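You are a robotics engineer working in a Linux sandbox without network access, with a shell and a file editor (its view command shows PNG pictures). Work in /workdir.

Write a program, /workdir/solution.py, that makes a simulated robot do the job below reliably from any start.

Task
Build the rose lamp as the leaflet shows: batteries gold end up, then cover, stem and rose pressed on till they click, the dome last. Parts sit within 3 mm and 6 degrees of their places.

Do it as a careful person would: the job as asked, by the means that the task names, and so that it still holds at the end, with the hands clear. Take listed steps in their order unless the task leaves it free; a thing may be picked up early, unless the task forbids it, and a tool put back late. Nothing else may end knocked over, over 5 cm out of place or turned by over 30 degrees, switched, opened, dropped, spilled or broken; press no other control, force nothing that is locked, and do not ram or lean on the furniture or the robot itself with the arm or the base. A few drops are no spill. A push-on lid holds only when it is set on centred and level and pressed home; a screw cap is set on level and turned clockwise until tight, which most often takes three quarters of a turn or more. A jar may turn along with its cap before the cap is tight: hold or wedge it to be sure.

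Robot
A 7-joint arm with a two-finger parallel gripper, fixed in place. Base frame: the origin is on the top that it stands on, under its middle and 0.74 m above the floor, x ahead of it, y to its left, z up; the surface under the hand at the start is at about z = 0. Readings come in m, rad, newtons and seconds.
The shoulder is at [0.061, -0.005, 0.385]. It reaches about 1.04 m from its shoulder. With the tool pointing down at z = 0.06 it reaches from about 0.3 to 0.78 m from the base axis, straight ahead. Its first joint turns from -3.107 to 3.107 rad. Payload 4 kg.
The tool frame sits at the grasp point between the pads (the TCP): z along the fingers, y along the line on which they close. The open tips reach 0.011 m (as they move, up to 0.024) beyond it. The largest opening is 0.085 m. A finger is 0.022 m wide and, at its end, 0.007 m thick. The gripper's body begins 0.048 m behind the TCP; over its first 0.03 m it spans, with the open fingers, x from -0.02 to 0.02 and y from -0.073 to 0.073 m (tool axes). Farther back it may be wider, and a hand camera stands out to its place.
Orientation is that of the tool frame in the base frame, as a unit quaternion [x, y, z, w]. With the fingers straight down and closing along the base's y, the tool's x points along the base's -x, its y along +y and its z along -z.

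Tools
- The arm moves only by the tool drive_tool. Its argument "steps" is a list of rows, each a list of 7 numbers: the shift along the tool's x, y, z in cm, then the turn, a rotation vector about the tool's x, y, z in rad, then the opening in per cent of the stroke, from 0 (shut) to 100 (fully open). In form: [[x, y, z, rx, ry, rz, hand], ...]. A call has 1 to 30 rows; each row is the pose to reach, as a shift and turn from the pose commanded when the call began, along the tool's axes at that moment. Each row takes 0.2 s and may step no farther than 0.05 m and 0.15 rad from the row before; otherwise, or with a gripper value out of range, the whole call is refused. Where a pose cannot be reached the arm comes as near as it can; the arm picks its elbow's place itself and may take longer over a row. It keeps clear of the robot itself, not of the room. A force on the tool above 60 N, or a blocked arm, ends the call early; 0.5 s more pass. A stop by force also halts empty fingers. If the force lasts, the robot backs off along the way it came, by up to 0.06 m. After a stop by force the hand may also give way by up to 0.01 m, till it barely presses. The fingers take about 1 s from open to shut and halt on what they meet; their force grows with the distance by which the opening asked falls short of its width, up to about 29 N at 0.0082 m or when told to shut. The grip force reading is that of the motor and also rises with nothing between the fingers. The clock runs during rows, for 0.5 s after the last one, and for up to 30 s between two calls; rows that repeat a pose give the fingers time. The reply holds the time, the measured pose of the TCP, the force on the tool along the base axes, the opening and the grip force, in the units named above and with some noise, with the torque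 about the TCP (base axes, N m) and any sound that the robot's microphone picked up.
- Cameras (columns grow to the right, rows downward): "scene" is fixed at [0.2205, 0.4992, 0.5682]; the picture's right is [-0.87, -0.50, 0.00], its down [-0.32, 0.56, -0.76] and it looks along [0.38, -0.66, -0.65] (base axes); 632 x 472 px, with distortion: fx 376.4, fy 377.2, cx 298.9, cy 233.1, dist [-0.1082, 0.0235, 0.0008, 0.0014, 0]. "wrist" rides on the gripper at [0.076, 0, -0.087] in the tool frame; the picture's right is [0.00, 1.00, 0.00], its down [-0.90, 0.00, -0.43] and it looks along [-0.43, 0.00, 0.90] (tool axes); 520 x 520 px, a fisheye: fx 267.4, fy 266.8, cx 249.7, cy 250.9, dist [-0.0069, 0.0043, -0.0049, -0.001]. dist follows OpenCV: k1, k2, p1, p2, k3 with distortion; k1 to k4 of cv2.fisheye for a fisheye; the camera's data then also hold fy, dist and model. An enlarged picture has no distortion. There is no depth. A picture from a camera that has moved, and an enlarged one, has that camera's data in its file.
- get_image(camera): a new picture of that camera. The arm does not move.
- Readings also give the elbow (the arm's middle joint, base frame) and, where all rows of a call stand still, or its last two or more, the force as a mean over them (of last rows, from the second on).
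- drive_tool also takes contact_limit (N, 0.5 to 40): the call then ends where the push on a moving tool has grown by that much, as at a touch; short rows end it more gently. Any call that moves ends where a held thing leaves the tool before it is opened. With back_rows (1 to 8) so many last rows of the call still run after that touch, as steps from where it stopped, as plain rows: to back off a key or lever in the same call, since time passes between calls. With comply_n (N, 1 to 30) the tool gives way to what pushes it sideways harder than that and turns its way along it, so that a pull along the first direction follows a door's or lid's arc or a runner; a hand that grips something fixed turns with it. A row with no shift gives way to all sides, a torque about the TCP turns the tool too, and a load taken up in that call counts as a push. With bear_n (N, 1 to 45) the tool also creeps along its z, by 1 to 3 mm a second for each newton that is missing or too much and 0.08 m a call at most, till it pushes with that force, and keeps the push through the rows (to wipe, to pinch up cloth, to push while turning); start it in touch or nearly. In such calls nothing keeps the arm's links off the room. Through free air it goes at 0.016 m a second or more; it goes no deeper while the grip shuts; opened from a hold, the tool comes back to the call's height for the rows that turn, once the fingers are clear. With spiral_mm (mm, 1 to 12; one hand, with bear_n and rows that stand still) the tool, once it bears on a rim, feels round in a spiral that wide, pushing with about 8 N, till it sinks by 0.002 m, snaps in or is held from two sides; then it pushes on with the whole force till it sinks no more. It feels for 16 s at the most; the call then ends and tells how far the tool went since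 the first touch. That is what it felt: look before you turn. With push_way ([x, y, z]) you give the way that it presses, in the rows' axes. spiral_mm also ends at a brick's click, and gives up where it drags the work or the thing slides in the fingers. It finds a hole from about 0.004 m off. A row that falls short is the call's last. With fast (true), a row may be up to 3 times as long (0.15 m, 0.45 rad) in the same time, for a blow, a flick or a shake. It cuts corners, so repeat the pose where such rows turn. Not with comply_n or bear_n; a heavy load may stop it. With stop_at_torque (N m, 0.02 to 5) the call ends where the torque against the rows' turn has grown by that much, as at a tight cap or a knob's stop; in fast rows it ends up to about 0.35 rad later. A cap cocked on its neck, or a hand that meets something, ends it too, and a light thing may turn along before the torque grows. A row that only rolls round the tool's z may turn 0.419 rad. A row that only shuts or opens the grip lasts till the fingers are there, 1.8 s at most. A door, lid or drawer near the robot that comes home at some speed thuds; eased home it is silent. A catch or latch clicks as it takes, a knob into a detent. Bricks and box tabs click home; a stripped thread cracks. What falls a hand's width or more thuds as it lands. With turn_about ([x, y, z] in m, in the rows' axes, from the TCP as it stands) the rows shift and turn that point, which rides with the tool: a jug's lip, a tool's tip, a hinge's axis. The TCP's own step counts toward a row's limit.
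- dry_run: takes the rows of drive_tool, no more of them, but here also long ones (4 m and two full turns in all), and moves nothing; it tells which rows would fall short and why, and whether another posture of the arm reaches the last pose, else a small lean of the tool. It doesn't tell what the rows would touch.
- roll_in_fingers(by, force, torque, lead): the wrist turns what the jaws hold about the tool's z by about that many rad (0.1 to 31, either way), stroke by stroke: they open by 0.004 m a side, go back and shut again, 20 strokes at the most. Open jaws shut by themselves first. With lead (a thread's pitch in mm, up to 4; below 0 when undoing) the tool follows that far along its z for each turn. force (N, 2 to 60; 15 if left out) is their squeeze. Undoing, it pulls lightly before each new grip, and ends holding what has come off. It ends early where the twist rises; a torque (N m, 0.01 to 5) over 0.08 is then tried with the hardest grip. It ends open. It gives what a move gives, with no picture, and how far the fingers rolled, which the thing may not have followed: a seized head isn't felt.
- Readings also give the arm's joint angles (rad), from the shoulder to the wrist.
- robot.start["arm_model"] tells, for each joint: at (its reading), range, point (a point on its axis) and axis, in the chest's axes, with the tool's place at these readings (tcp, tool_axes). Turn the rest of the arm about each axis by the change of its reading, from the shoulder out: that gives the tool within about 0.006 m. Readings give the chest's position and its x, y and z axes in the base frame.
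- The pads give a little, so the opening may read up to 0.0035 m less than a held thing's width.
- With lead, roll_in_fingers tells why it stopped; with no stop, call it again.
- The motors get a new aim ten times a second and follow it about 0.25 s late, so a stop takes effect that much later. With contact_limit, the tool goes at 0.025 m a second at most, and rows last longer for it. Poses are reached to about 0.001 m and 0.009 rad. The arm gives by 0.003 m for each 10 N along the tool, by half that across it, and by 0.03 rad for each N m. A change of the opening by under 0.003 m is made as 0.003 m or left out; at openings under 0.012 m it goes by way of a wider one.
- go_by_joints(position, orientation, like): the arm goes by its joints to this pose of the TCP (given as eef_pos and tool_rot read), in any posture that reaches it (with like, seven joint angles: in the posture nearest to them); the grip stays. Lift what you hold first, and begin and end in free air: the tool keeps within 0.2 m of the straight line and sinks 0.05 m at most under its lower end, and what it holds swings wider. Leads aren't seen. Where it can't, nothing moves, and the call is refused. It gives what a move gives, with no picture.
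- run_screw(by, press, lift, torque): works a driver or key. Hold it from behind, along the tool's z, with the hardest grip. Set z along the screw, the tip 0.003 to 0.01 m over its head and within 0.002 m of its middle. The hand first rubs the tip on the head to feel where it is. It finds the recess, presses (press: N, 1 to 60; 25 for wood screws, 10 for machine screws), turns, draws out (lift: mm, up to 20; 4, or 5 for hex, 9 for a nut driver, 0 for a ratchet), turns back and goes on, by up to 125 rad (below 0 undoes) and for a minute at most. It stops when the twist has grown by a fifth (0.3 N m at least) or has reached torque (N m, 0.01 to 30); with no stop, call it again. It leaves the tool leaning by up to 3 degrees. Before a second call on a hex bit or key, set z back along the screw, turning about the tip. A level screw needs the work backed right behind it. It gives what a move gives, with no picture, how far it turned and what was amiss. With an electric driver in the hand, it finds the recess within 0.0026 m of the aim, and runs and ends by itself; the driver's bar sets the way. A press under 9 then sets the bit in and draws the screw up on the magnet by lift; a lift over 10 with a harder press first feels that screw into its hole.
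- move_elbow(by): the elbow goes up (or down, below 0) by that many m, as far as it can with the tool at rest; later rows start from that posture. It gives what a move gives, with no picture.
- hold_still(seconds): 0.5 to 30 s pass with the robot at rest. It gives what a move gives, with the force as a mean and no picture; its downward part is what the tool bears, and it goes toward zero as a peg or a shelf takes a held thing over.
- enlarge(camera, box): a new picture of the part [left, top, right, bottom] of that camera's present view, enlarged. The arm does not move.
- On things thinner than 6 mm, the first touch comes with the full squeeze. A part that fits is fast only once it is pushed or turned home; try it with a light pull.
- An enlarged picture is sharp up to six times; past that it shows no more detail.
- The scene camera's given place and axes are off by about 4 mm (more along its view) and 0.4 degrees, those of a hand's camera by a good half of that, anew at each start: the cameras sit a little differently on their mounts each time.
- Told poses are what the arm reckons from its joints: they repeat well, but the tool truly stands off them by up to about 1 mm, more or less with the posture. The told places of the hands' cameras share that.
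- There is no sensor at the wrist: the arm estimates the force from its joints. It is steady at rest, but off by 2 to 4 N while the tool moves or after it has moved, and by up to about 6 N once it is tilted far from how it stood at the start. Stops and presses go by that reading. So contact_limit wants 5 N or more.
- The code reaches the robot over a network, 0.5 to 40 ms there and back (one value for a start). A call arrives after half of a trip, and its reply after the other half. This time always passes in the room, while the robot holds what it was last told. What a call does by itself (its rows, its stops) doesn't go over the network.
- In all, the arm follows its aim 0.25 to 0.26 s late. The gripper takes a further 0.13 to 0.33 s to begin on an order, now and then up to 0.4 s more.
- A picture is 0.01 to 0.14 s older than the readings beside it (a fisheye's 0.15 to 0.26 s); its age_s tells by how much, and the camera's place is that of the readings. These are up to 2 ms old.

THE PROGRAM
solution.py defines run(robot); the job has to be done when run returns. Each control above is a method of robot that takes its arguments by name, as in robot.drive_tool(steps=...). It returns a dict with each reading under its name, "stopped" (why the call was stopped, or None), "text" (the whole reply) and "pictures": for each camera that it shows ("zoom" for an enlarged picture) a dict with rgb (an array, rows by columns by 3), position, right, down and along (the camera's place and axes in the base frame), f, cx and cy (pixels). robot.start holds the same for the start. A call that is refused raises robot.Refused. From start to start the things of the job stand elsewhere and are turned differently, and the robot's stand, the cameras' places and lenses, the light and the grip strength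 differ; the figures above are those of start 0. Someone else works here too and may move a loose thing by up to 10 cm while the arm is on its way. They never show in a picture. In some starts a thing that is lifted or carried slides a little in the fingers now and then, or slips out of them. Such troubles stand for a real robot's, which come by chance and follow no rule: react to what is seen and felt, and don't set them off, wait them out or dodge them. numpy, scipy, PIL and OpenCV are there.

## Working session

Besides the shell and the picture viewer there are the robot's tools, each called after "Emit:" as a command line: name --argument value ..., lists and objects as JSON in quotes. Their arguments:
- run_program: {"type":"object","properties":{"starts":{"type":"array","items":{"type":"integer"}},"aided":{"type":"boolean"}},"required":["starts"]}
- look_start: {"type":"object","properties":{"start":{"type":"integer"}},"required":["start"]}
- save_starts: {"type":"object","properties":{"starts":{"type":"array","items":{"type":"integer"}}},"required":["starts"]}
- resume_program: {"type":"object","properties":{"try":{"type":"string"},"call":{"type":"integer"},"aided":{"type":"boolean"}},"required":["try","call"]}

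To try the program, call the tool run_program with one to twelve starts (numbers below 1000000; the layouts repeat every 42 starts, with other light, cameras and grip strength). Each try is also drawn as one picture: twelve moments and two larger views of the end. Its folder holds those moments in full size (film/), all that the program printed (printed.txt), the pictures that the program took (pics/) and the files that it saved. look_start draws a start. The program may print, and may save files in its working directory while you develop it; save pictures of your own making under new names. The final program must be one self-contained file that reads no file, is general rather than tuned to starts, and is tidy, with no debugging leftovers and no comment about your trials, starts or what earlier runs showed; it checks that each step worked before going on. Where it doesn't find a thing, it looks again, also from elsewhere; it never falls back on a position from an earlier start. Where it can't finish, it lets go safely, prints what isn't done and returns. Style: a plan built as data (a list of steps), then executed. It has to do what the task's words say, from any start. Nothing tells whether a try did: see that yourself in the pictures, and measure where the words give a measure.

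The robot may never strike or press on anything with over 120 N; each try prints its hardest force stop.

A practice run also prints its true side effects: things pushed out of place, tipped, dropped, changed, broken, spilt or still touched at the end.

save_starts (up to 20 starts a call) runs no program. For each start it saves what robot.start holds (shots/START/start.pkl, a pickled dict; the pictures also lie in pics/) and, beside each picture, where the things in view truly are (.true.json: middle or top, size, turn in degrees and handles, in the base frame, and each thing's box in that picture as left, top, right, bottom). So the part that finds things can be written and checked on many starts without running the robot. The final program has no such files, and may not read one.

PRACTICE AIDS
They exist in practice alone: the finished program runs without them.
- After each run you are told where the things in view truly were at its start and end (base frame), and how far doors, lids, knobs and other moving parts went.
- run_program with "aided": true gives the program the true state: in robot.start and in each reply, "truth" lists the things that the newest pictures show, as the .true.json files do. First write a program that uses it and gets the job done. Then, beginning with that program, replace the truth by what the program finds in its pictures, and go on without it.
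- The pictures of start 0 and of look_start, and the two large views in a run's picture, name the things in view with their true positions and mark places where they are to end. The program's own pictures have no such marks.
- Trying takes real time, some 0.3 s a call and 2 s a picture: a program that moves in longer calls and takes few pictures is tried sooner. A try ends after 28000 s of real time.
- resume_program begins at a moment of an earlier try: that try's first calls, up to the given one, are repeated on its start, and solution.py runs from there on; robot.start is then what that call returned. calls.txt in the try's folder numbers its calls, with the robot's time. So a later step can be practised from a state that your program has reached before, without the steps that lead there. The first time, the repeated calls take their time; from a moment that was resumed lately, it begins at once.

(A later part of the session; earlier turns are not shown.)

Emit:
run_program --starts '[354,355,356,357,358,359,360,361,362,363,364,365]'

```text
start 354: the program ran to its end; ended at 1132 s after 701 calls; force stops 0; side effects: none; picture: runs/060_start354/film.png
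truly, at the start (base frame, m): lamp base middle [0.257, 0.37, 0.02], turned 93.0 degrees; battery middle [0.19, 0.724, 0.025], turned -91.0 degrees; battery middle [0.071, 0.632, 0.025], turned 113.0 degrees; battery middle [0.21, 0.545, 0.029], turned -90.0 degrees; leaf pick middle [0.35, 0.655, 0.042], turned -90.0 degrees; leaf pick middle [0.35, 0.595, 0.042], turned -90.0 degrees; lamp dome middle [0.324, 0.176, 0.072], turned -160.0 degrees; battery cover middle [0.42, 0.55, 0.037], turned -90.0 degrees; light stem middle [0.28, 0.55, 0.029], turned -90.0 degrees; lamp rose middle [0.324, 0.734, 0.02], turned -3.0 degrees; lamp parts board middle [0.32, 0.595, 0.009], turned -90.0 degrees
truly, at the end (base frame, m): lamp base middle [0.257, 0.37, 0.02], turned 93.0 degrees; leaf pick middle [0.254, 0.409, 0.058], turned 93.0 degrees; leaf pick middle [0.259, 0.332, 0.058], turned 93.0 degrees; lamp dome middle [0.257, 0.371, 0.099], turned -178.0 degrees; battery cover middle [0.257, 0.37, 0.053], turned 23.0 degrees; light stem middle [0.257, 0.371, 0.082], turned -44.0 degrees; lamp rose middle [0.257, 0.371, 0.113], turned 126.0 degrees; lamp parts board middle [0.32, 0.595, 0.009], turned -90.0 degrees; rose lamp leaflet middle [0.584, 0.526, 0.133], turned -90.0 degrees
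Done: put battery 1 in, gold end up
put battery 2 in, gold end up: the battery has slid in the fingers
Done: put battery 2 in, gold end up
Done: put battery 3 in, gold end up
press the cover on: the cover has slid in the fingers
Done: press the cover on
Done: press the stem on
Done: push leaf 1 into its slot
Done: push leaf 2 into its slot
Done: press the rose on
Done: set the dome over it all

start 355: the program ran to its end; ended at 1233 s after 740 calls; force stops 0; side effects: none; picture: runs/060_start355/film.png
truly, at the start (base frame, m): lamp base middle [0.45, 0.111, 0.02], turned 71.0 degrees; battery middle [0.537, 0.411, 0.025], turned 163.0 degrees; battery middle [0.553, 0.321, 0.025], turned 71.0 degrees; battery middle [0.534, 0.237, 0.029], turned -135.0 degrees; leaf pick middle [0.711, 0.216, 0.042], turned -135.0 degrees; leaf pick middle [0.668, 0.173, 0.042], turned -135.0 degrees; lamp dome middle [0.402, -0.08, 0.072], turned -41.0 degrees; battery cover middle [0.686, 0.092, 0.037], turned -135.0 degrees; light stem middle [0.773, 0.25, 0.006], turned -75.0 degrees; lamp rose middle [0.738, 0.153, 0.038], turned -103.0 degrees; lamp parts board middle [0.647, 0.194, 0.009], turned -135.0 degrees; rose lamp leaflet middle [0.763, -0.064, 0.133], turned -135.0 degrees
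truly, at the end (base frame, m): lamp base middle [0.451, 0.111, 0.02], turned 71.0 degrees; leaf pick middle [0.438, 0.075, 0.058], turned 71.0 degrees; leaf pick middle [0.463, 0.148, 0.058], turned 71.0 degrees; lamp dome middle [0.451, 0.112, 0.099], turned -5.0 degrees; battery cover middle [0.451, 0.111, 0.053], turned 165.0 degrees; light stem middle [0.451, 0.111, 0.082], turned 77.0 degrees; lamp rose middle [0.451, 0.111, 0.113], turned 31.0 degrees; lamp parts board middle [0.647, 0.194, 0.009], turned -135.0 degrees; rose lamp leaflet middle [0.763, -0.064, 0.133], turned -135.0 degrees
Done: put battery 1 in, gold end up
Done: put battery 2 in, gold end up
Done: put battery 3 in, gold end up
press the cover on: the cover is no longer where it was
Done: press the cover on
Done: press the stem on
Done: push leaf 1 into its slot
Done: push leaf 2 into its slot
Done: press the rose on
Done: set the dome over it all

start 356: the program ran to its end; ended at 1381 s after 838 calls; force stops 0; side effects: none; picture: runs/060_start356/film.png
truly, at the start (base frame, m): lamp base middle [0.384, 0.068, 0.02], turned 18.0 degrees; battery middle [0.59, 0.358, 0.025], turned 165.0 degrees; battery middle [0.61, 0.328, 0.025], turned 55.0 degrees; battery middle [0.654, 0.327, 0.025], turned 143.0 degrees; leaf pick middle [0.64, 0.216, 0.042], turned -135.0 degrees; leaf pick middle [0.598, 0.173, 0.042], turned -135.0 degrees; lamp dome middle [0.369, -0.18, 0.072], turned -59.0 degrees; battery cover middle [0.615, 0.092, 0.037], turned -135.0 degrees; light stem middle [0.684, 0.255, 0.006], turned -48.0 degrees; lamp rose middle [0.721, 0.224, 0.02], turned -19.0 degrees; lamp parts board middle [0.576, 0.194, 0.009], turned -135.0 degrees
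truly, at the end (base frame, m): lamp base middle [0.385, 0.068, 0.02], turned 18.0 degrees; leaf pick middle [0.421, 0.08, 0.058], turned 18.0 degrees; leaf pick middle [0.348, 0.056, 0.058], turned -162.0 degrees; lamp dome middle [0.384, 0.068, 0.099], turned -104.0 degrees; battery cover middle [0.385, 0.068, 0.053], turned -117.0 degrees; light stem middle [0.385, 0.068, 0.082], turned -24.0 degrees; lamp rose middle [0.385, 0.069, 0.113], turned -79.0 degrees; lamp parts board middle [0.576, 0.194, 0.009], turned -135.0 degrees; rose lamp leaflet middle [0.693, -0.064, 0.133], turned -135.0 degrees
Done: put battery 1 in, gold end up
Done: put battery 2 in, gold end up
Done: put battery 3 in, gold end up
Done: press the cover on
press the stem on: the part slipped out of the fingers
Done: press the stem on
Done: push leaf 1 into its slot
Done: push leaf 2 into its slot
Done: press the rose on
Done: set the dome over it all

start 357: the program ran to its end; ended at 1238 s after 743 calls; force stops 0; side effects: none; picture: runs/060_start357/film.png
truly, at the start (base frame, m): lamp base middle [0.393, 0.111, 0.02], turned 48.0 degrees; battery middle [0.618, 0.379, 0.025], turned 93.0 degrees; battery middle [0.502, 0.423, 0.025], turned 71.0 degrees; battery middle [0.666, 0.384, 0.025], turned 30.0 degrees; leaf pick middle [0.675, 0.251, 0.042], turned -135.0 degrees; leaf pick middle [0.633, 0.208, 0.042], turned -135.0 degrees; lamp dome middle [0.36, -0.082, 0.072], turned -33.0 degrees; battery cover middle [0.651, 0.127, 0.037], turned -135.0 degrees; light stem middle [0.666, 0.332, 0.006], turned -45.0 degrees; lamp rose middle [0.748, 0.346, 0.02], turned 38.0 degrees
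truly, at the end (base frame, m): lamp base middle [0.393, 0.111, 0.02], turned 48.0 degrees; leaf pick middle [0.367, 0.083, 0.058], turned 48.0 degrees; leaf pick middle [0.418, 0.14, 0.058], turned -131.0 degrees; lamp dome middle [0.394, 0.112, 0.099], turned -4.0 degrees; battery cover middle [0.393, 0.111, 0.053], turned 166.0 degrees; lamp rose middle [0.393, 0.111, 0.113], turned 100.0 degrees; lamp parts board middle [0.612, 0.229, 0.009], turned -135.0 degrees; rose lamp leaflet middle [0.719, -0.037, 0.133], turned -135.0 degrees
put battery 1 in, gold end up: the battery has slid in the fingers
Done: put battery 1 in, gold end up
Done: put battery 2 in, gold end up
Done: put battery 3 in, gold end up
Done: press the cover on
Done: press the stem on
Done: push leaf 1 into its slot
Done: push leaf 2 into its slot
Done: press the rose on
Done: set the dome over it all

start 358: the program ran to its end; ended at 1320 s after 757 calls; force stops 0; side effects: none; picture: runs/060_start358/film.png
truly, at the start (base frame, m): lamp base middle [0.413, 0.068, 0.02], turned -52.0 degrees; battery middle [0.538, 0.373, 0.025], turned 164.0 degrees; battery middle [0.482, 0.374, 0.025], turned 87.0 degrees; battery middle [0.534, 0.237, 0.029], turned -135.0 degrees; leaf pick middle [0.711, 0.216, 0.042], turned -135.0 degrees; leaf pick middle [0.668, 0.173, 0.042], turned -135.0 degrees; lamp dome middle [0.443, -0.128, 0.072], turned -20.0 degrees; battery cover middle [0.686, 0.092, 0.037], turned -135.0 degrees; light stem middle [0.77, 0.285, 0.006], turned -26.0 degrees; lamp rose middle [0.685, 0.383, 0.02], turned 39.0 degrees
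truly, at the end (base frame, m): lamp base middle [0.413, 0.068, 0.02], turned -52.0 degrees; leaf pick middle [0.389, 0.098, 0.058], turned 128.0 degrees; leaf pick middle [0.437, 0.037, 0.058], turned 128.0 degrees; lamp dome middle [0.412, 0.067, 0.099], turned 20.0 degrees; battery cover middle [0.413, 0.068, 0.053], turned 89.0 degrees; light stem middle [0.413, 0.068, 0.082], turned 79.0 degrees; lamp rose middle [0.413, 0.068, 0.113], turned -121.0 degrees; lamp parts board middle [0.647, 0.194, 0.009], turned -135.0 degrees; rose lamp leaflet middle [0.763, -0.064, 0.133], turned -135.0 degrees
Done: put battery 1 in, gold end up
Done: put battery 2 in, gold end up
Done: put battery 3 in, gold end up
press the cover on: the cover has slid in the fingers
Done: press the cover on
Done: press the stem on
Done: push leaf 1 into its slot
Done: push leaf 2 into its slot
Done: press the rose on
Done: set the dome over it all

start 359: the program ran to its end; ended at 1219 s after 750 calls; force stops 0; side effects: none; picture: runs/060_start359/film.png
truly, at the start (base frame, m): lamp base middle [0.464, 0.015, 0.02], turned 39.0 degrees; battery middle [0.666, 0.283, 0.025], turned -126.0 degrees; battery middle [0.624, 0.338, 0.025], turned 41.0 degrees; battery middle [0.789, 0.212, 0.025], turned -95.0 degrees; leaf pick middle [0.675, 0.18, 0.042], turned -135.0 degrees; leaf pick middle [0.633, 0.138, 0.042], turned -135.0 degrees; lamp dome middle [0.345, -0.129, 0.072], turned -19.0 degrees; battery cover middle [0.651, 0.056, 0.037], turned -135.0 degrees; light stem middle [0.449, 0.317, 0.006], turned 46.0 degrees; lamp rose middle [0.812, 0.19, 0.02], turned -60.0 degrees; rose lamp leaflet middle [0.728, -0.099, 0.133], turned -135.0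 degrees; lamp parts board middle [0.612, 0.159, 0.009], turned -135.0 degrees
truly, at the end (base frame, m): lamp base middle [0.464, 0.015, 0.02], turned 39.0 degrees; leaf pick middle [0.494, 0.039, 0.058], turned 39.0 degrees; leaf pick middle [0.434, -0.01, 0.058], turned -141.0 degrees; lamp dome middle [0.464, 0.016, 0.099], turned 3.0 degrees; battery cover middle [0.464, 0.015, 0.053], turned 167.0 degrees; light stem middle [0.464, 0.015, 0.082], turned 74.0 degrees; lamp rose middle [0.464, 0.015, 0.113], turned 127.0 degrees; lamp parts board middle [0.612, 0.159, 0.009], turned -135.0 degrees; rose lamp leaflet middle [0.728, -0.099, 0.133], turned -135.0 degrees
put battery 1 in, gold end up: the battery has slid in the fingers
put battery 1 in, gold end up: the battery does not go in
put battery 1 in, gold end up: the battery has slid in the fingers
Done: put battery 1 in, gold end up
Done: put battery 2 in, gold end up
Done: put battery 3 in, gold end up
Done: press the cover on
Done: press the stem on
Done: push leaf 1 into its slot
Done: push leaf 2 into its slot
Done: press the rose on
Done: set the dome over it all

start 360: the program ran to its end; ended at 1117 s after 672 calls; force stops 0; side effects: none; picture: runs/060_start360/film.png
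truly, at the start (base frame, m): lamp base middle [0.437, -0.069, 0.02], turned -128.0 degrees; battery middle [0.774, -0.077, 0.025], turned 129.0 degrees; battery middle [0.672, 0.109, 0.025], turned -86.0 degrees; battery middle [0.786, -0.291, 0.025], turned -152.0 degrees; leaf pick middle [0.705, -0.2, 0.042], turned -180.0 degrees; leaf pick middle [0.645, -0.2, 0.042], turned 180.0 degrees; lamp dome middle [0.242, -0.24, 0.072], turned -170.0 degrees; battery cover middle [0.6, -0.27, 0.037], turned 180.0 degrees; light stem middle [0.779, -0.214, 0.006], turned 49.0 degrees; lamp rose middle [0.626, -0.123, 0.038], turned 157.0 degrees; rose lamp leaflet middle [0.545, -0.435, 0.133], turned 180.0 degrees; lamp parts board middle [0.645, -0.17, 0.009], turned -180.0 degrees
truly, at the end (base frame, m): lamp base middle [0.438, -0.069, 0.02], turned -128.0 degrees; leaf pick middle [0.462, -0.039, 0.058], turned 52.0 degrees; leaf pick middle [0.414, -0.1, 0.058], turned 52.0 degrees; lamp dome middle [0.438, -0.068, 0.099], turned -128.0 degrees; battery cover middle [0.438, -0.069, 0.053], turned 139.0 degrees; light stem middle [0.438, -0.069, 0.082], turned -61.0 degrees; lamp rose middle [0.438, -0.069, 0.113], turned 122.0 degrees; lamp parts board middle [0.645, -0.17, 0.009], turned 180.0 degrees; rose lamp leaflet middle [0.545, -0.435, 0.133], turned 180.0 degrees
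Done: put battery 1 in, gold end up
Done: put battery 2 in, gold end up
Done: put battery 3 in, gold end up
Done: press the cover on
Done: press the stem on
Done: push leaf 1 into its slot
Done: push leaf 2 into its slot
Done: press the rose on
Done: set the dome over it all

start 361: the program ran to its end; ended at 1000 s after 610 calls; force stops 0; side effects: none; picture: runs/060_start361/film.png
truly, at the start (base frame, m): lamp base middle [0.484, 0.012, 0.02], turned 154.0 degrees; battery middle [0.566, 0.331, 0.025], turned -85.0 degrees; battery middle [0.656, 0.339, 0.025], turned -24.0 degrees; battery middle [0.534, 0.237, 0.029], turned -135.0 degrees; leaf pick middle [0.711, 0.216, 0.042], turned -135.0 degrees; leaf pick middle [0.668, 0.173, 0.042], turned -135.0 degrees; lamp dome middle [0.36, -0.106, 0.072], turned -137.0 degrees; battery cover middle [0.686, 0.092, 0.037], turned -135.0 degrees; light stem middle [0.799, 0.237, 0.006], turned 119.0 degrees; lamp rose middle [0.583, 0.203, 0.038], turned 164.0 degrees; rose lamp leaflet middle [0.763, -0.064, 0.133], turned -135.0 degrees; lamp parts board middle [0.647, 0.194, 0.009], turned -135.0 degrees
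truly, at the end (base frame, m): lamp base middle [0.485, 0.012, 0.02], turned 154.0 degrees; leaf pick middle [0.519, -0.005, 0.058], turned 154.0 degrees; leaf pick middle [0.45, 0.029, 0.058], turned 154.0 degrees; lamp dome middle [0.485, 0.013, 0.099], turned -114.0 degrees; battery cover middle [0.485, 0.012, 0.053], turned 133.0 degrees; light stem middle [0.485, 0.012, 0.082], turned 119.0 degrees; lamp rose middle [0.485, 0.012, 0.113], turned 150.0 degrees; rose lamp leaflet middle [0.763, -0.064, 0.133], turned -135.0 degrees; lamp parts board middle [0.647, 0.194, 0.009], turned -135.0 degrees
put battery 1 in, gold end up: a part is no longer where it was
Done: put battery 1 in, gold end up
Done: put battery 2 in, gold end up
Done: put battery 3 in, gold end up
Done: press the cover on
Done: press the stem on
Done: push leaf 1 into its slot
Done: push leaf 2 into its slot
Done: press the rose on
Done: set the dome over it all

start 362: the program ran to its end; ended at 1034 s after 628 calls; force stops 0; side effects: none; picture: runs/060_start362/film.png
truly, at the start (base frame, m): lamp base middle [0.371, 0.071, 0.02], turned -12.0 degrees; battery middle [0.54, 0.357, 0.025], turned -59.0 degrees; battery middle [0.667, 0.323, 0.025], turned -60.0 degrees; battery middle [0.749, 0.321, 0.025], turned -1.0 degrees; leaf pick middle [0.709, 0.221, 0.042], turned -127.0 degrees; leaf pick middle [0.673, 0.173, 0.042], turned -127.0 degrees; lamp dome middle [0.484, -0.087, 0.072], turned -151.0 degrees; battery cover middle [0.701, 0.095, 0.037], turned -127.0 degrees; light stem middle [0.59, 0.179, 0.029], turned -127.0 degrees; lamp rose middle [0.793, 0.18, 0.038], turned -145.0 degrees; rose lamp leaflet middle [0.763, -0.064, 0.133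], turned -135.0 degrees; lamp parts board middle [0.649, 0.191, 0.009], turned -127.0 degrees
truly, at the end (base frame, m): lamp base middle [0.37, 0.071, 0.02], turned -12.0 degrees; leaf pick middle [0.333, 0.078, 0.058], turned 168.0 degrees; leaf pick middle [0.408, 0.063, 0.058], turned 168.0 degrees; lamp dome middle [0.371, 0.071, 0.099], turned -121.0 degrees; battery cover middle [0.37, 0.071, 0.053], turned 147.0 degrees; light stem middle [0.371, 0.071, 0.082], turned -122.0 degrees; lamp rose middle [0.371, 0.071, 0.113], turned 55.0 degrees; lamp parts board middle [0.649, 0.191, 0.009], turned -127.0 degrees; rose lamp leaflet middle [0.763, -0.064, 0.133], turned -135.0 degrees
Done: put battery 1 in, gold end up
Done: put battery 2 in, gold end up
Done: put battery 3 in, gold end up
Done: press the cover on
Done: press the stem on
Done: push leaf 1 into its slot
Done: push leaf 2 into its slot
Done: press the rose on
Done: set the dome over it all

start 363: the program ran to its end; ended at 1794 s after 1081 calls; force stops 0; side effects: none; picture: runs/060_start363/film.png
truly, at the start (base frame, m): lamp base middle [0.317, 0.156, 0.02], turned -112.0 degrees; battery middle [0.55, 0.443, 0.025], turned 8.0 degrees; battery middle [0.454, 0.404, 0.025], turned -123.0 degrees; battery middle [0.624, 0.453, 0.025], turned 164.0 degrees; leaf pick middle [0.64, 0.286, 0.042], turned -135.0 degrees; leaf pick middle [0.598, 0.244, 0.042], turned -135.0 degrees; lamp dome middle [0.365, -0.032, 0.072], turned -57.0 degrees; battery cover middle [0.615, 0.163, 0.037], turned -135.0 degrees; light stem middle [0.387, 0.388, 0.006], turned 39.0 degrees; lamp rose middle [0.55, 0.218, 0.038], turned -137.0 degrees; lamp parts board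 middle [0.576, 0.265, 0.009], turned -135.0 degrees
truly, at the end (base frame, m): lamp base middle [0.317, 0.156, 0.02], turned -112.0 degrees; leaf pick middle [0.332, 0.192, 0.058], turned -112.0 degrees; lamp dome middle [0.23, -0.214, 0.052], turned 49.0 degrees; battery cover middle [0.317, 0.156, 0.053], turned 167.0 degrees; lamp rose middle [0.318, 0.155, 0.113], turned -130.0 degrees
Done: put battery 1 in, gold end up
Done: put battery 2 in, gold end up
Done: put battery 3 in, gold end up
Done: press the cover on
Done: press the stem on
Done: push leaf 1 into its slot
Done: push leaf 2 into its slot
Done: press the rose on
set the dome over it all: the part slipped out of the fingers
set the dome over it all: the dome can't be got at
set the dome over it all: the dome can't be got at
set the dome over it all: the dome can't be got at
set the dome over it all: the dome can't be got at
set the dome over it all: the dome can't be got at
set the dome over it all: the dome can't be got at
set the dome over it all: the dome can't be got at
set the dome over it all: the dome can't be got at
set the dome over it all: the dome can't be got at
set the dome over it all: the dome can't be got at
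set the dome over it all: the dome can't be got at
set the dome over it all: the dome can't be got at
set the dome over it all: the dome can't be got at
set the dome over it all: the dome can't be got at
set the dome over it all: the dome can't be got at
set the dome over it all: the dome can't be got at
set the dome over it all: the dome can't be got at
set the dome over it all: the dome can't be got at
set the dome over it all: the dome can't be got at
Stopped: it failed too often. Not done: set the dome over it all.

start 364: the program ran to its end; ended at 1052 s after 661 calls; force stops 0; side effects: none; picture: runs/060_start364/film.png
truly, at the start (base frame, m): lamp base middle [0.433, 0.186, 0.02], turned -4.0 degrees; battery middle [0.493, 0.426, 0.025], turned 131.0 degrees; battery middle [0.515, 0.47, 0.025], turned -15.0 degrees; battery middle [0.534, 0.307, 0.029], turned -135.0 degrees; leaf pick middle [0.711, 0.286, 0.042], turned -135.0 degrees; leaf pick middle [0.668, 0.244, 0.042], turned -135.0 degrees; lamp dome middle [0.453, -0.105, 0.072], turned -83.0 degrees; battery cover middle [0.686, 0.162, 0.037], turned -135.0 degrees; light stem middle [0.844, 0.265, 0.006], turned -123.0 degrees; lamp rose middle [0.712, 0.409, 0.02], turned 158.0 degrees; lamp parts board middle [0.647, 0.265, 0.009], turned -135.0 degrees; rose lamp leaflet middle [0.763, 0.007, 0.133], turned -135.0 degrees
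truly, at the end (base frame, m): lamp base middle [0.434, 0.186, 0.02], turned -3.0 degrees; leaf pick middle [0.472, 0.184, 0.058], turned 177.0 degrees; leaf pick middle [0.395, 0.189, 0.058], turned 177.0 degrees; lamp dome middle [0.434, 0.186, 0.099], turned -36.0 degrees; battery cover middle [0.434, 0.186, 0.053], turned 145.0 degrees; light stem middle [0.434, 0.186, 0.082], turned -68.0 degrees; lamp rose middle [0.434, 0.186, 0.113], turned -49.0 degrees; lamp parts board middle [0.647, 0.265, 0.009], turned -135.0 degrees; rose lamp leaflet middle [0.764, 0.006, 0.133], turned -135.0 degrees
Done: put battery 1 in, gold end up
Done: put battery 2 in, gold end up
Done: put battery 3 in, gold end up
Done: press the cover on
Done: press the stem on
Done: push leaf 1 into its slot
Done: push leaf 2 into its slot
Done: press the rose on
Done: set the dome over it all

start 365: the program ran to its end; ended at 1039 s after 655 calls; force stops 0; side effects: none; picture: runs/060_start365/film.png
truly, at the start (base frame, m): lamp base middle [0.283, 0.201, 0.02], turned -2.0 degrees; battery middle [0.38, 0.463, 0.025], turned -55.0 degrees; battery middle [0.445, 0.424, 0.025], turned 70.0 degrees; battery middle [0.428, 0.343, 0.029], turned -135.0 degrees; leaf pick middle [0.605, 0.322, 0.042], turned -135.0 degrees; leaf pick middle [0.562, 0.279, 0.042], turned -135.0 degrees; lamp dome middle [0.333, -0.084, 0.072], turned 42.0 degrees; battery cover middle [0.58, 0.198, 0.037], turned -135.0 degrees; light stem middle [0.481, 0.297, 0.029], turned -135.0 degrees; lamp rose middle [0.583, 0.481, 0.02], turned -78.0 degrees; lamp parts board middle [0.541, 0.3, 0.009], turned -135.0 degrees
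truly, at the end (base frame, m): lamp base middle [0.284, 0.201, 0.02], turned -2.0 degrees; leaf pick middle [0.322, 0.2, 0.058], turned 178.0 degrees; leaf pick middle [0.245, 0.202, 0.058], turned -1.0 degrees; lamp dome middle [0.283, 0.201, 0.099], turned 20.0 degrees; battery cover middle [0.284, 0.201, 0.053], turned -52.0 degrees; lamp rose middle [0.284, 0.201, 0.113], turned 78.0 degrees; lamp parts board middle [0.541, 0.3, 0.009], turned -135.0 degrees; rose lamp leaflet middle [0.657, 0.043, 0.133], turned -135.0 degrees
Done: put battery 1 in, gold end up
Done: put battery 2 in, gold end up
Done: put battery 3 in, gold end up
Done: press the cover on
Done: press the stem on
Done: push leaf 1 into its slot
Done: push leaf 2 into its slot
Done: press the rose on
Done: set the dome over it all
```

View /workdir/runs/060_start363/film.png

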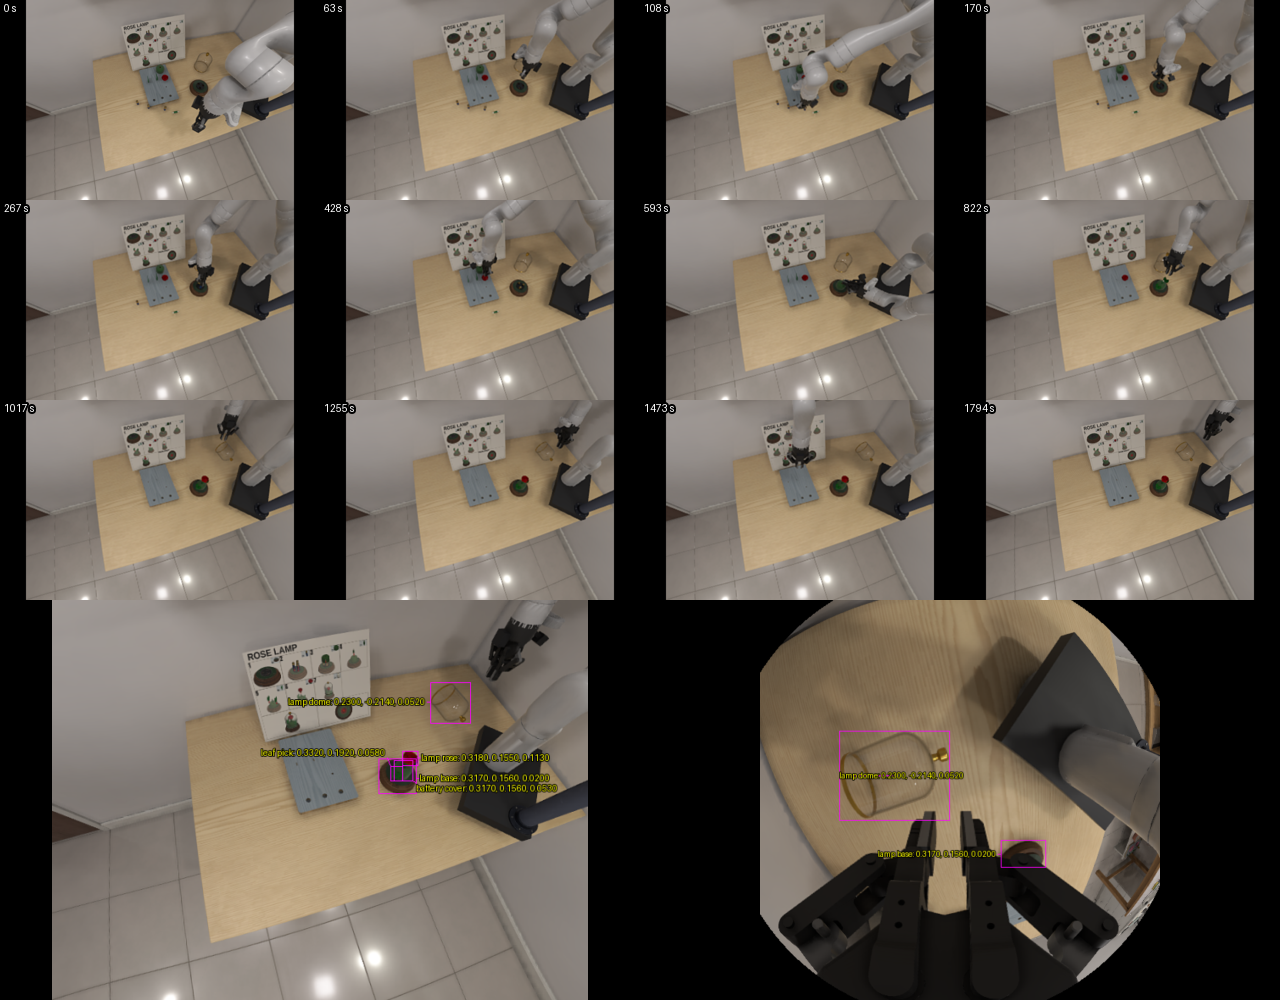

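```bash
cd /workdir; tail -60 runs/060_start363/calls.txt | cut -c1-200; cat dev/bat.py; cat dev/domeonly.py; cat dev/hooks.py
```

```text
1022 1688.7 s enlarge
1023 1689.8 s drive_tool
1024 1691.8 s go_by_joints
1025 1695.2 s drive_tool
1026 1697.3 s go_by_joints
1027 1699.4 s drive_tool
1028 1700.2 s drive_tool
1029 1700.2 s enlarge
1030 1707.1 s hold_still
1031 1709.8 s drive_tool
1032 1711.0 s go_by_joints
1033 1713.6 s drive_tool
1034 1714.8 s go_by_joints
1035 1718.8 s drive_tool
1036 1720.6 s go_by_joints
1037 1721.7 s drive_tool
1038 1722.4 s drive_tool
1039 1722.4 s get_image
1040 1725.0 s drive_tool
1041 1725.7 s drive_tool
1042 1725.7 s get_image
1043 1730.1 s drive_tool
1044 1730.8 s drive_tool
1045 1730.8 s get_image
1046 1733.3 s drive_tool
1047 1734.0 s drive_tool
1048 1734.0 s enlarge
1049 1739.8 s drive_tool
1050 1740.5 s drive_tool
1051 1740.5 s enlarge
1052 1747.3 s hold_still
1053 1749.5 s drive_tool
1054 1751.4 s go_by_joints
1055 1753.6 s drive_tool
1056 1754.7 s go_by_joints
1057 1756.8 s drive_tool
1058 1757.8 s go_by_joints
1059 1760.2 s drive_tool
1060 1761.1 s drive_tool
1061 1761.8 s drive_tool
1062 1761.8 s get_image
1063 1764.4 s drive_tool
1064 1765.1 s drive_tool
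1065 1765.1 s get_image
1066 1769.5 s drive_tool
1067 1770.4 s drive_tool
1068 1771.1 s drive_tool
1069 1771.1 s get_image
1070 1773.8 s drive_tool
1071 1774.5 s drive_tool
1072 1774.5 s enlarge
1073 1776.0 s drive_tool
1074 1778.0 s go_by_joints
1075 1781.3 s drive_tool
1076 1783.3 s go_by_joints
1077 1785.3 s drive_tool
1078 1786.0 s drive_tool
1079 1786.0 s enlarge
1080 1792.5 s hold_still
1081 1794.4 s drive_tool
# for each run: the last close picture of the base in which the wells are not yet covered
from rp import *
ims=[]
for d in sorted(glob.glob(f'/workdir/runs/{sys.argv[1]}*')):
    r=Run(os.path.basename(d)); base=np.array(eval(sys.argv[2])[r.s]+(0.056,)); best=None
    for k in range(8,len(r.f)):
        if 'zoom' not in r.f[k]: continue
        j=json.load(open(r.f[k][:-4]+'.json'))
        if np.linalg.norm(np.array(j['position'])-base)>0.22: continue
        v=r.view(k); c=v.pixels(base)
        if not v.shows(c,60): continue
        ringp=v.pixels(base+ring(0.0175,0)); g=sample(v.colour('green'),ringp[None]).mean(); gold=sample(v.colour('gold'),ringp[None]).mean()
        if g<0.3 and gold>0.1 and not Solids(v.hand).hide(v.pose.p,base+ring(0.0175,0)).any(): best=(k,v,c)
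        if best and g>0.8 and k>best[0]+6 and not Solids(v.hand).hide(v.pose.p,base[None]).any() and k>45: break
    k,v,c=best; h=int(0.04*v.f[0]/np.linalg.norm(base-v.pose.p)); im=cv2.resize(crop(v.rgb,c+[0,h//4],h),(260,260)); cv2.putText(im,'%d p%d'%(r.s,k),(4,16),0,0.5,(255,255,0),1); ims.append(im)
tile(ims,6,240)

# ---- test: resume with all but the dome fitted
FULL=list(PLAN); PLAN[:]=PLAN[-1:]
_missing=Room.missing
Room.missing=lambda s,n: _missing(s,n) if n in('base','dome') else 0
_sb=Room.set_base
def set_base(s,pose):
    if not s.fitted() or all(t.name=='dome' for t in s.fitted()):
        for st_ in FULL[:-1]:
            t=Thing(st_.part,pose@st_.seat); t.seat=st_.seat; s.things.append(t)
    _sb(s,pose)
Room.set_base=set_base
_run2=run
def run(robot):
    robot.start['pictures']={c:robot.get_image(camera=c)['pictures'][c] for c in('scene','wrist')}
    _run2(robot)

# ---- development hooks
import time, traceback, pickle, os
np.set_printoptions(precision=1,suppress=True,linewidth=170)
NAMES={'base':'lamp base','dome':'lamp dome','cover':'battery cover','rose':'lamp rose','leaf':'leaf pick','battery':'battery','stem':'light stem'}
LOG=open('log.txt','w'); G={'truth':[],'n':0,'t0':time.time(),'pics':0}
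def log(*a): print('[%d p%d %.0f/%.0fs]'%(G['n'],G['pics'],G.get('t',0),time.time()-G['t0']),*a,file=LOG,flush=True)
def err(th):
    c=[t for t in G['truth'] if t['name']==NAMES[th.name]]
    if not c: return ''
    t=min(c,key=lambda t:np.linalg.norm(th.centre-t['centre']))
    return 'err%s tilt %.0f/%s yaw %.0f/%s'%(1000*(th.centre-t['centre']),np.degrees(angle_between(th.pose.axis,UP)),t['tilt'],np.degrees(th.pose.yaw if abs(th.pose.axis[2])>.7 else np.arctan2(*th.pose.axis[1::-1])),t['yaw'])
class Spy:
    def __init__(s,r): s.r=r; s.start=r.start; s.Refused=r.Refused; G['truth']=r.start.get('truth',[])
    def __getattr__(s,n):
        f=getattr(s.r,n)
        def g(**k):
            r=f(**k); G['n']+=1; G['t']=r.get('t',G.get('t'))
            if r.get('pictures'): G['pics']+=1
            if r.get('pictures') and 'truth' in r: G['truth']=r['truth']
            if 'elbow' in r and 'arm' in G:
                ch=G['arm'].chain; q=np.array(r['joint angles']); G['stray']=max(G.get('stray',0),ch.stray(q)*(G['n']>12)); R=G['room']
                if R.leaflet: G['gap']=min(G.get('gap',1),Solids(R.fixtures()[-1:]).gap(np.linspace(ch.elbow(q),ch.pose(q).p-ch.hand*ch.pose(q).axis,9)).min())
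            o={a:b for a,b in k.items() if a not in('steps','push_way')}
            if n=='drive_tool' and (o or r['stopped'] or r.get('heard')):
                if 'contact_limit' not in o or r['stopped'] or r.get('heard'):
                    log('     ',n,o,'p',1000*np.array(r['eef_pos']),'F',r['contact_force'],'op %.1f'%(1000*r['opening']),(r['stopped'] or '').split(':',1)[-1].split(';')[0].replace('the force on the tool changed by as much as was asked','touch'),r.get('heard') or '')
            return r
        return g
def hook(cls,name,after=None,before=None):
    f=getattr(cls,name)
    def g(self,*a,**k):
        b=before(self,*a,**k) if before else None
        r=f(self,*a,**k)
        if after: after(self,r,b,*a,**k)
        return r
    setattr(cls,name,g)
_fit=fit_outline
def fit_outline(shape,pose,views,*a,**k):
    p,s=_fit(shape,pose,views,*a,**k); G['share']=s; G['fit']=(pose,p); G.setdefault('fits',[]).append((G['pics'],[n for n in KIT if KIT[n].shape is shape],pose.p,pose.R,p.p,p.R,s,len(views),views[0].mount.copy())); return p,s
def st(s,room): return 'c%.1f lean %.0f roll %.0f ease %.2f op %.0f'%(s.cost,np.degrees(angle_between(s.tool.axis,-UP)),np.degrees(s.tool.R[2,1]),room.chain.ease(s.tool),1000*s.opening)
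def moved(): a,b=G['fit']; return 'share %.2f moved %s rot %s'%(G['share'],1000*(b.p-a.p),np.degrees(turn_of(b.R@a.R.T)))
hook(Scout,'measure',lambda s,r,b,th: log('  measure',th.name,r,'floor',th.floor,'share %.2f'%G.get('share',0),err(th),1000*s.eye.mount if th.name=='base' else ''))
hook(Scout,'find_missing',lambda s,r,b,v: log('  found',len(v),[t.name+str(np.round(1000*t.centre).astype(int)) for t in s.room.things if t not in b],'missing',[n for n in KIT if s.room.missing(n)]),lambda s,v:list(s.room.things))
hook(Scout,'place_board',lambda s,r,b,v: log('  board',len(v),moved()))
hook(Scout,'find_fixtures',lambda s,r,b: log('fixtures',1000*s.room.board.p,np.degrees(s.room.board.yaw),1000*(s.room.board.inv()@s.room.leaflet).p))
hook(Builder,'pick',lambda s,r,b,th,m: log('  picked: last look',moved(),'op %.1f'%(1000*s.arm.opening),'g',s.arm.now['grip_force']),lambda s,th,m: log('  pick',th.name,'w%.0f'%(1000*m.grasp.width),st(m.stance,s.room),'to',1000*m.end.p))
hook(Builder,'check_hold',lambda s,r,b: log('   hold share %.2f'%G['fits'][b[1]][6],'best %.2f'%max(f[6] for f in G['fits'][b[1]:]),'moved',1000*(s.room.grasp.tool.inv().p-b[0].p),'rot',np.degrees(turn_of(s.room.grasp.tool.inv().R@b[0].R.T)),err(s.room.held)),lambda s:(s.room.grasp.tool.inv(),len(G['fits'])))
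hook(Builder,'line_up',lambda s,r,b,step,tool: (G.update(tool=r),log('   base',moved(),err(s.room.base))))
hook(Builder,'insert',lambda s,r,b,step,x: log('  inserted',s.arm.clicked,'left',1000*(s.arm.pose.p-G['tool'].p),'F',s.arm.now['contact_force']),lambda s,step,x: log('  insert',st(x,s.room)))
hook(Builder,'drag',lambda s,r,b,th,w: log('  dragged',1000*(s.arm.pose.p-w.tool.p-w.shift)),lambda s,th,w: log('  drag',th.name,1000*w.tool.p,w.tool.axis*100,1000*w.shift,'axis',100*th.pose.axis))
hook(Builder,'put_down',None,lambda s,m: log('  put down',st(m.stance,s.room),1000*m.end.p,m.end.axis))
hook(Builder,'inspect',lambda s,r,b,step,th,c=2: log('  seated %.1f %.1f %.1f'%(1000*r[0],1000*r[1],np.degrees(r[2])),'shares %.2f %.2f'%(G['fits'][-2][6],G['fits'][-1][6]),err(th)))

hook(Builder,'perform',None,lambda s,step: log('STEP',step.title))
def true_of(th):
    c=[t for t in G['truth'] if t['name']==NAMES[th.name]]
    return min(c,key=lambda t:np.linalg.norm(th.centre-t['centre'])) if c else None
def side(s,r,b):
    th=s.room.held; t=true_of(th); T=s.arm.pose
    if t:
        d=1000*(np.array(t['centre'])-(T@s.first_hold).at([0,0,th.length/2]))@T.R; a=np.degrees(angle_between((T@s.first_hold).axis,UP))-t['tilt']
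        if np.linalg.norm(d)>2.2 or abs(a)>2.5: log('   DRIFT',th.name,d,'%.0f'%a)
    if SIDE and th.misses<3:
        v=View(s.arm.robot.start['pictures']['scene']); k=G['pics']; c=v.pixels(th.pose.p); h=50
        c=np.clip(c,h,v.size-1-h); s.arm.robot.enlarge(camera='scene',box=[int(x) for x in (*(c-h),*(c+h))])
        G.setdefault('side',[]).append(dict(k=k,name=th.name,tool=(T.p,T.R),hold=(s.first_hold.p,s.first_hold.R),truth=t,mount=s.eye.mount.copy(),op=s.arm.opening,w=s.room.grasp.width,things=[(x.name,x.pose.p,x.pose.R) for x in s.room.things if x is not th]))
SIDE=False
hook(Builder,'check_hold',side)
hook(Arm,'__init__',lambda s,r,b,robot: G.update(arm=s))
hook(Room,'__init__',lambda s,r,b,c: G.update(room=s))
import sys, builtins
def print(*a,**k):
    if 'file' not in k and sys.exc_info()[1]: log('TROUBLE',sys.exc_info()[1])
    if 'file' in k or not (str(a[0]).startswith('Done') or a[0] in G.setdefault('said',[])): builtins.print(*a,**k)
    if 'file' not in k: G.setdefault('said',[]).append(a[0])
_run=run
def run(robot):
    try: _run(Spy(robot))
    finally:
        log('end stray %.3f'%G.get('stray',0),'shelf %.3f'%G.get('gap',0)); pickle.dump(G.get('side'),open('side.pkl','wb')); pickle.dump(G.get('fits'),open('fits.pkl','wb'))
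hook(Builder,'sound',lambda s,r,b,tool,a,d: (G.update(tool=r),log('   sounded %.1f'%(1000*(r.p-tool.p)[2]))))
```

```bash
cd /workdir && cat src/h_plan.py
```

```text
# ---------------------------------------------------------------- choosing grasps

Grasp = namedtuple("Grasp", "tool width cost")  # the tool's pose in the part's axes
Stance = namedtuple("Stance", "cost tool opening")  # the tool's pose in the room, and how far the fingers may open
Move = namedtuple("Move", "cost grasp stance end")  # with the stance that comes next, and the part's pose at the end
Drag = namedtuple("Drag", "above tool opening shift")  # the tool's poses over the part and on it
HOP = 0.04  # the hand comes down on a stance, and leaves it, from this height


@lru_cache(maxsize=None)
def grasps_of(name):
    """All the ways to hold a kind of part."""
    grasps = []
    for grip in KIT[name].grips:
        width, depth = grip.width / 1000, grip.depth / 1000
        if grip.turn is None:
            for share, aside, side in product((1, 0.5), (0, 0.005, -0.005), (1, -1)):
                R = np.column_stack([[0, side, 0], [0, 0, side], [1, 0, 0]])
                place = [share * depth - tip_reach(width), aside, width / 2]
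                grasps.append(Grasp(Pose(place, R), width, 1.8 - 0.4 * share + 20 * abs(aside)))
            continue
        span, window = np.array(grip.span) / 1000, np.array(grip.window) / 1000
        for pitch in rad([pitch for pitch in range(-170, 181, 10) if grip.pitches[0] <= abs(pitch) <= grip.pitches[1]]):
            R = aim(0, pitch)
            tip = span.mean() * UP + 0.009 * R[:, 2]
            rise, side = PAD * abs(np.sin(pitch)), np.sign(pitch)
            tip[2] = np.clip(tip[2], window[0] + rise, max(window[0] + rise, window[1] - rise))
            if abs(np.sin(pitch)) > 0.49:
                tip[0] = side * min(side * tip[0], depth - PAD * abs(np.cos(pitch)))
            x, _, z = ((np.linspace(*span, 40)[:, None] * UP - tip) @ R).T
            touch = np.mean((np.abs(x) < PAD) & (z < 0) & (z > -0.036)) * np.ptp(span)
            if touch > min(0.006, 1.5 * depth):
                tool = Pose([0, 0, 0], rot_z(rad(grip.turn))) @ Pose(tip - tip_reach(width) * R[:, 2], R)
                grasps.append(Grasp(tool, width, 0.002 / min(touch, 0.012) + 0.3 * max(0, 4.5 - grip.depth)))
    return grasps


class Planner:
    """Finds the grasp and the arm's stances to move one part from a pose to another.
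    It may reckon without another part, and with some slack where the fingers could brush past things."""

    def __init__(self, room, thing, without=None, slack=0.0):
        self.room, self.thing, self.slack = room, thing, slack
        self.obstacles = Solids(room.solids(thing, without))
        self.reachable, self.best = {}, {}

    def options(self, grasp, pose):
        """The tool poses within reach that have this grasp on the part, each with a cost, cheapest first."""
        if (grasp, pose) not in self.reachable:
            if self.thing.name == "leaf":
                turns = turns_about_z(2)
            else:
                count = 24 if abs(pose.axis[2]) > 0.9 else 72
                turns = rot_z(np.arctan2(pose.R[2, 1], pose.R[2, 0])) @ turns_about_z(count)
            turned = pose.R @ turns
            pitch, roll, down = (turned[:, 2] @ grasp.tool.R).T
            # A level hand doesn't see the base under it: the fingers hide it, or the camera is right beside it.
            blind = (np.abs(pitch) > 0.9) & (self.room.from_base(pose.p) < 0.05)
            options = []
            for k in np.flatnonzero((np.abs(roll) < 0.3) & (down < 0.02) & ~blind):
                tool = Pose(pose.p, turned[k]) @ grasp.tool
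                ease = self.room.chain.ease(tool)
                if ease > 0.1:
                    lean = angle_between(tool.axis, -UP)
                    cost = lean ** 2 + 2 * abs(roll[k]) + 2 * max(0, 0.3 - ease) + 0.15 * max(0, 1 - ease)
                    options.append((cost, tool))
            self.reachable[grasp, pose] = sorted(options, key=lambda option: option[0])
        return self.reachable[grasp, pose]

    def stance(self, grasp, pose):
        """The best of the options that keeps clear of all else, or None."""
        if (grasp, pose) not in self.best:
            best = None
            for cost, tool in self.options(grasp, pose):
                if best and cost >= best.cost:
                    break
                cost += self.room.strain(self.obstacles, tool.raised(HOP))
                if cost == np.inf or self.room.clearance(self.obstacles, tool, grasp.width) < -self.slack:
                    continue
                for spare, worry in ((0.016, 0.0), (0.007, 0.3)):
                    gap = min(self.room.clearance(self.obstacles, tool.raised(height), grasp.width + spare)
                              for height in (0.003, 0.02, HOP))
                    total = cost + worry + 1.5 * max(0, 1 - gap / 0.0045)
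                    if gap > 0.001 - self.slack and (best is None or total < best.cost):
                        best = Stance(total, tool, grasp.width + spare)
                    if gap > 0.004:
                        break
            self.best[grasp, pose] = best
        return self.best[grasp, pose]

    def move(self, start, end, limit=np.inf):
        """The cheapest move between two poses of the part (from None: as it is held) that costs less than the limit."""
        grasps, poses = (grasps_of(self.thing.name), [start, end]) if start else ([self.room.grasp], [end])
        bounds = [(grasp.cost + sum(self.options(grasp, pose)[0][0] for pose in poses), grasp)
                  for grasp in grasps if all(self.options(grasp, pose) for pose in poses)]
        best = None
        for bound, grasp in sorted(bounds, key=lambda pair: pair[0]):
            if bound < limit and all(self.stance(grasp, pose) for pose in poses):
                stances = [self.stance(grasp, pose) for pose in poses]
                cost = grasp.cost + sum(stance.cost for stance in stances)
                if cost < limit:
                    limit, best = cost, Move(cost, grasp, stances[0], end)
        return best

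    def resting_poses(self):
        """Poses in which the part may be put down: on the free table or, for a leaf, back in the board."""
        room, thing = self.room, self.thing
        poses = [room.board @ slot for slot in room.slots if thing.name == "leaf"]
        others = [Solids(other.solids()) for other in room.things if other is not thing]
        poses = [pose for pose in poses if all(other.gap(pose.at(thing.points())).min() > 0.003 for other in others)]
        for spot, (tilt, foot, turn, steady) in product(room.free_spots(thing), thing.kind.rests):
            for yaw in np.arange(steady * (12 if tilt % 180 else 1)) * np.pi / 6:
                R = rot_z(yaw) @ rot_y(rad(tilt)) @ rot_z(rad(turn))
                poses.append(Pose(spot + foot / 1000 * UP - R[:, 2] * [1, 1, 0] * thing.length / 2, R))
        return poses

    def next_move(self, seat):
        """Straight to the seat or, where there is none or that is too awkward, to a handy pose on the table."""
        start = None if self.thing is self.room.held else self.thing.pose
        if start and not any(self.stance(grasp, start) for grasp in grasps_of(self.thing.name)):
            return None
        best = seat and self.move(start, seat)
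        limit = best.cost - 0.7 if best else np.inf
        if limit < 1.8:
            return best
        for rest in self.resting_poses():
            first = self.move(start, rest, limit)
            if first:
                second = seat and self.move(rest, seat, limit - first.cost)
                total = first.cost + (second.cost if second else 20 + 5 * angle_between(rest.axis, UP))
                if total < limit:
                    best, limit = first, total
        return best

    def ways_out(self):
        """Level shifts that take the part out into the open without running it into anything, the best first."""
        room, thing = self.room, self.thing
        points = thing.pose.at(thing.points())
        flat = points * [1, 1, 0] + (thing.floor + 0.003) * UP
        under = flat.mean(axis=0, keepdims=True) - 0.004 * UP
        beside = Solids([s for s in room.solids(thing)[1:] if Solids([s]).gap(under)[0] > 0])
        least, ways = self.obstacles.gap(points).min() - 0.001, []
        lengths = (0.05, 0.1, 0.15, 0.2) if thing.toppled else (0.03, 0.06, 0.09)
        for heading, length in product(np.arange(16) * np.pi / 8, lengths):
            shift = length * level(heading)
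            free = all(self.obstacles.gap(points + share * shift).min() > least for share in np.linspace(0, 1, 10))
            if free and room.on_table(thing.centre + shift):
                rolls = np.linalg.norm(np.cross(thing.pose.axis, level(heading)))
                far = np.linalg.norm((thing.centre + shift - room.chain.shoulder)[:2])
                tried = sum(angle_between(shift, other) < 0.6 for other in room.drags)
                cost = (0.2 * length + 0.02 * rolls + 0.1 * abs(far - 0.52) + 0.03 * tried
                        - min(beside.gap(flat + shift).min(), 0.04))
                if thing.toppled:
                    cost += not Planner(room, Thing(thing.name, thing.pose.moved(shift)), thing).next_move(None)
                ways.append((cost, len(ways), shift))
        return [shift for _, _, shift in sorted(ways)]

    def tips_on_top(self):
        """Tool poses with the shut fingertips on the part's top."""
        thing = self.thing
        points = thing.pose.at(thing.points())
        top = points[np.linalg.norm((points - thing.middle)[:, :2], axis=1) < 0.013, 2].max()
        for lean, turn in product((0, 0.2, -0.2, 0.4, -0.4), np.arange(8) * np.pi / 4):
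            R = rot_z(self.room.chain.inward(thing.middle)) @ rot_y(lean) @ aim(turn)
            yield Pose(thing.middle * [1, 1, 0] + (top + PAD * abs(lean)) * UP - tip_reach(0) * R[:, 2], R)

    def tips_astride(self):
        """Tool poses with the open fingertips astride a toppled dome, which then can't roll from under them."""
        dome = self.thing.pose
        heading, above = np.arctan2(dome.axis[1], dome.axis[0]), np.sqrt(0.052 ** 2 - (STROKE / 2) ** 2)
        leans = sorted(product((0, 0.2, -0.2, 0.4, -0.4), repeat=2), key=np.linalg.norm)
        for (pitch, roll), height, turn in product(leans, (0.06, 0.025), (0, np.pi)):
            R = aim(heading + turn, pitch, roll)
            yield Pose(dome.at(height * UP) - (above + PAD * abs(pitch) + tip_reach(STROKE)) * R[:, 2], R)

    def drag(self):
        """How the fingertips, resting on the part, can draw it out, or None."""
        room = self.room
        tools, opening = (self.tips_astride(), STROKE) if self.thing.toppled else (self.tips_on_top(), 0.0)
        hop = HOP + tip_reach(0) - tip_reach(opening)
        for shift, tool in product(self.ways_out(), tools):
            way = [tool.moved(share * shift + height * UP) for share in (0, 0.5, 1) for height in (0, hop)]
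            if all(room.chain.ease(pose) > 0.1 and room.clearance(self.obstacles, pose, opening) > 0 for pose in way):
                return Drag(tool.raised(hop), tool, opening, shift)
        return None
```

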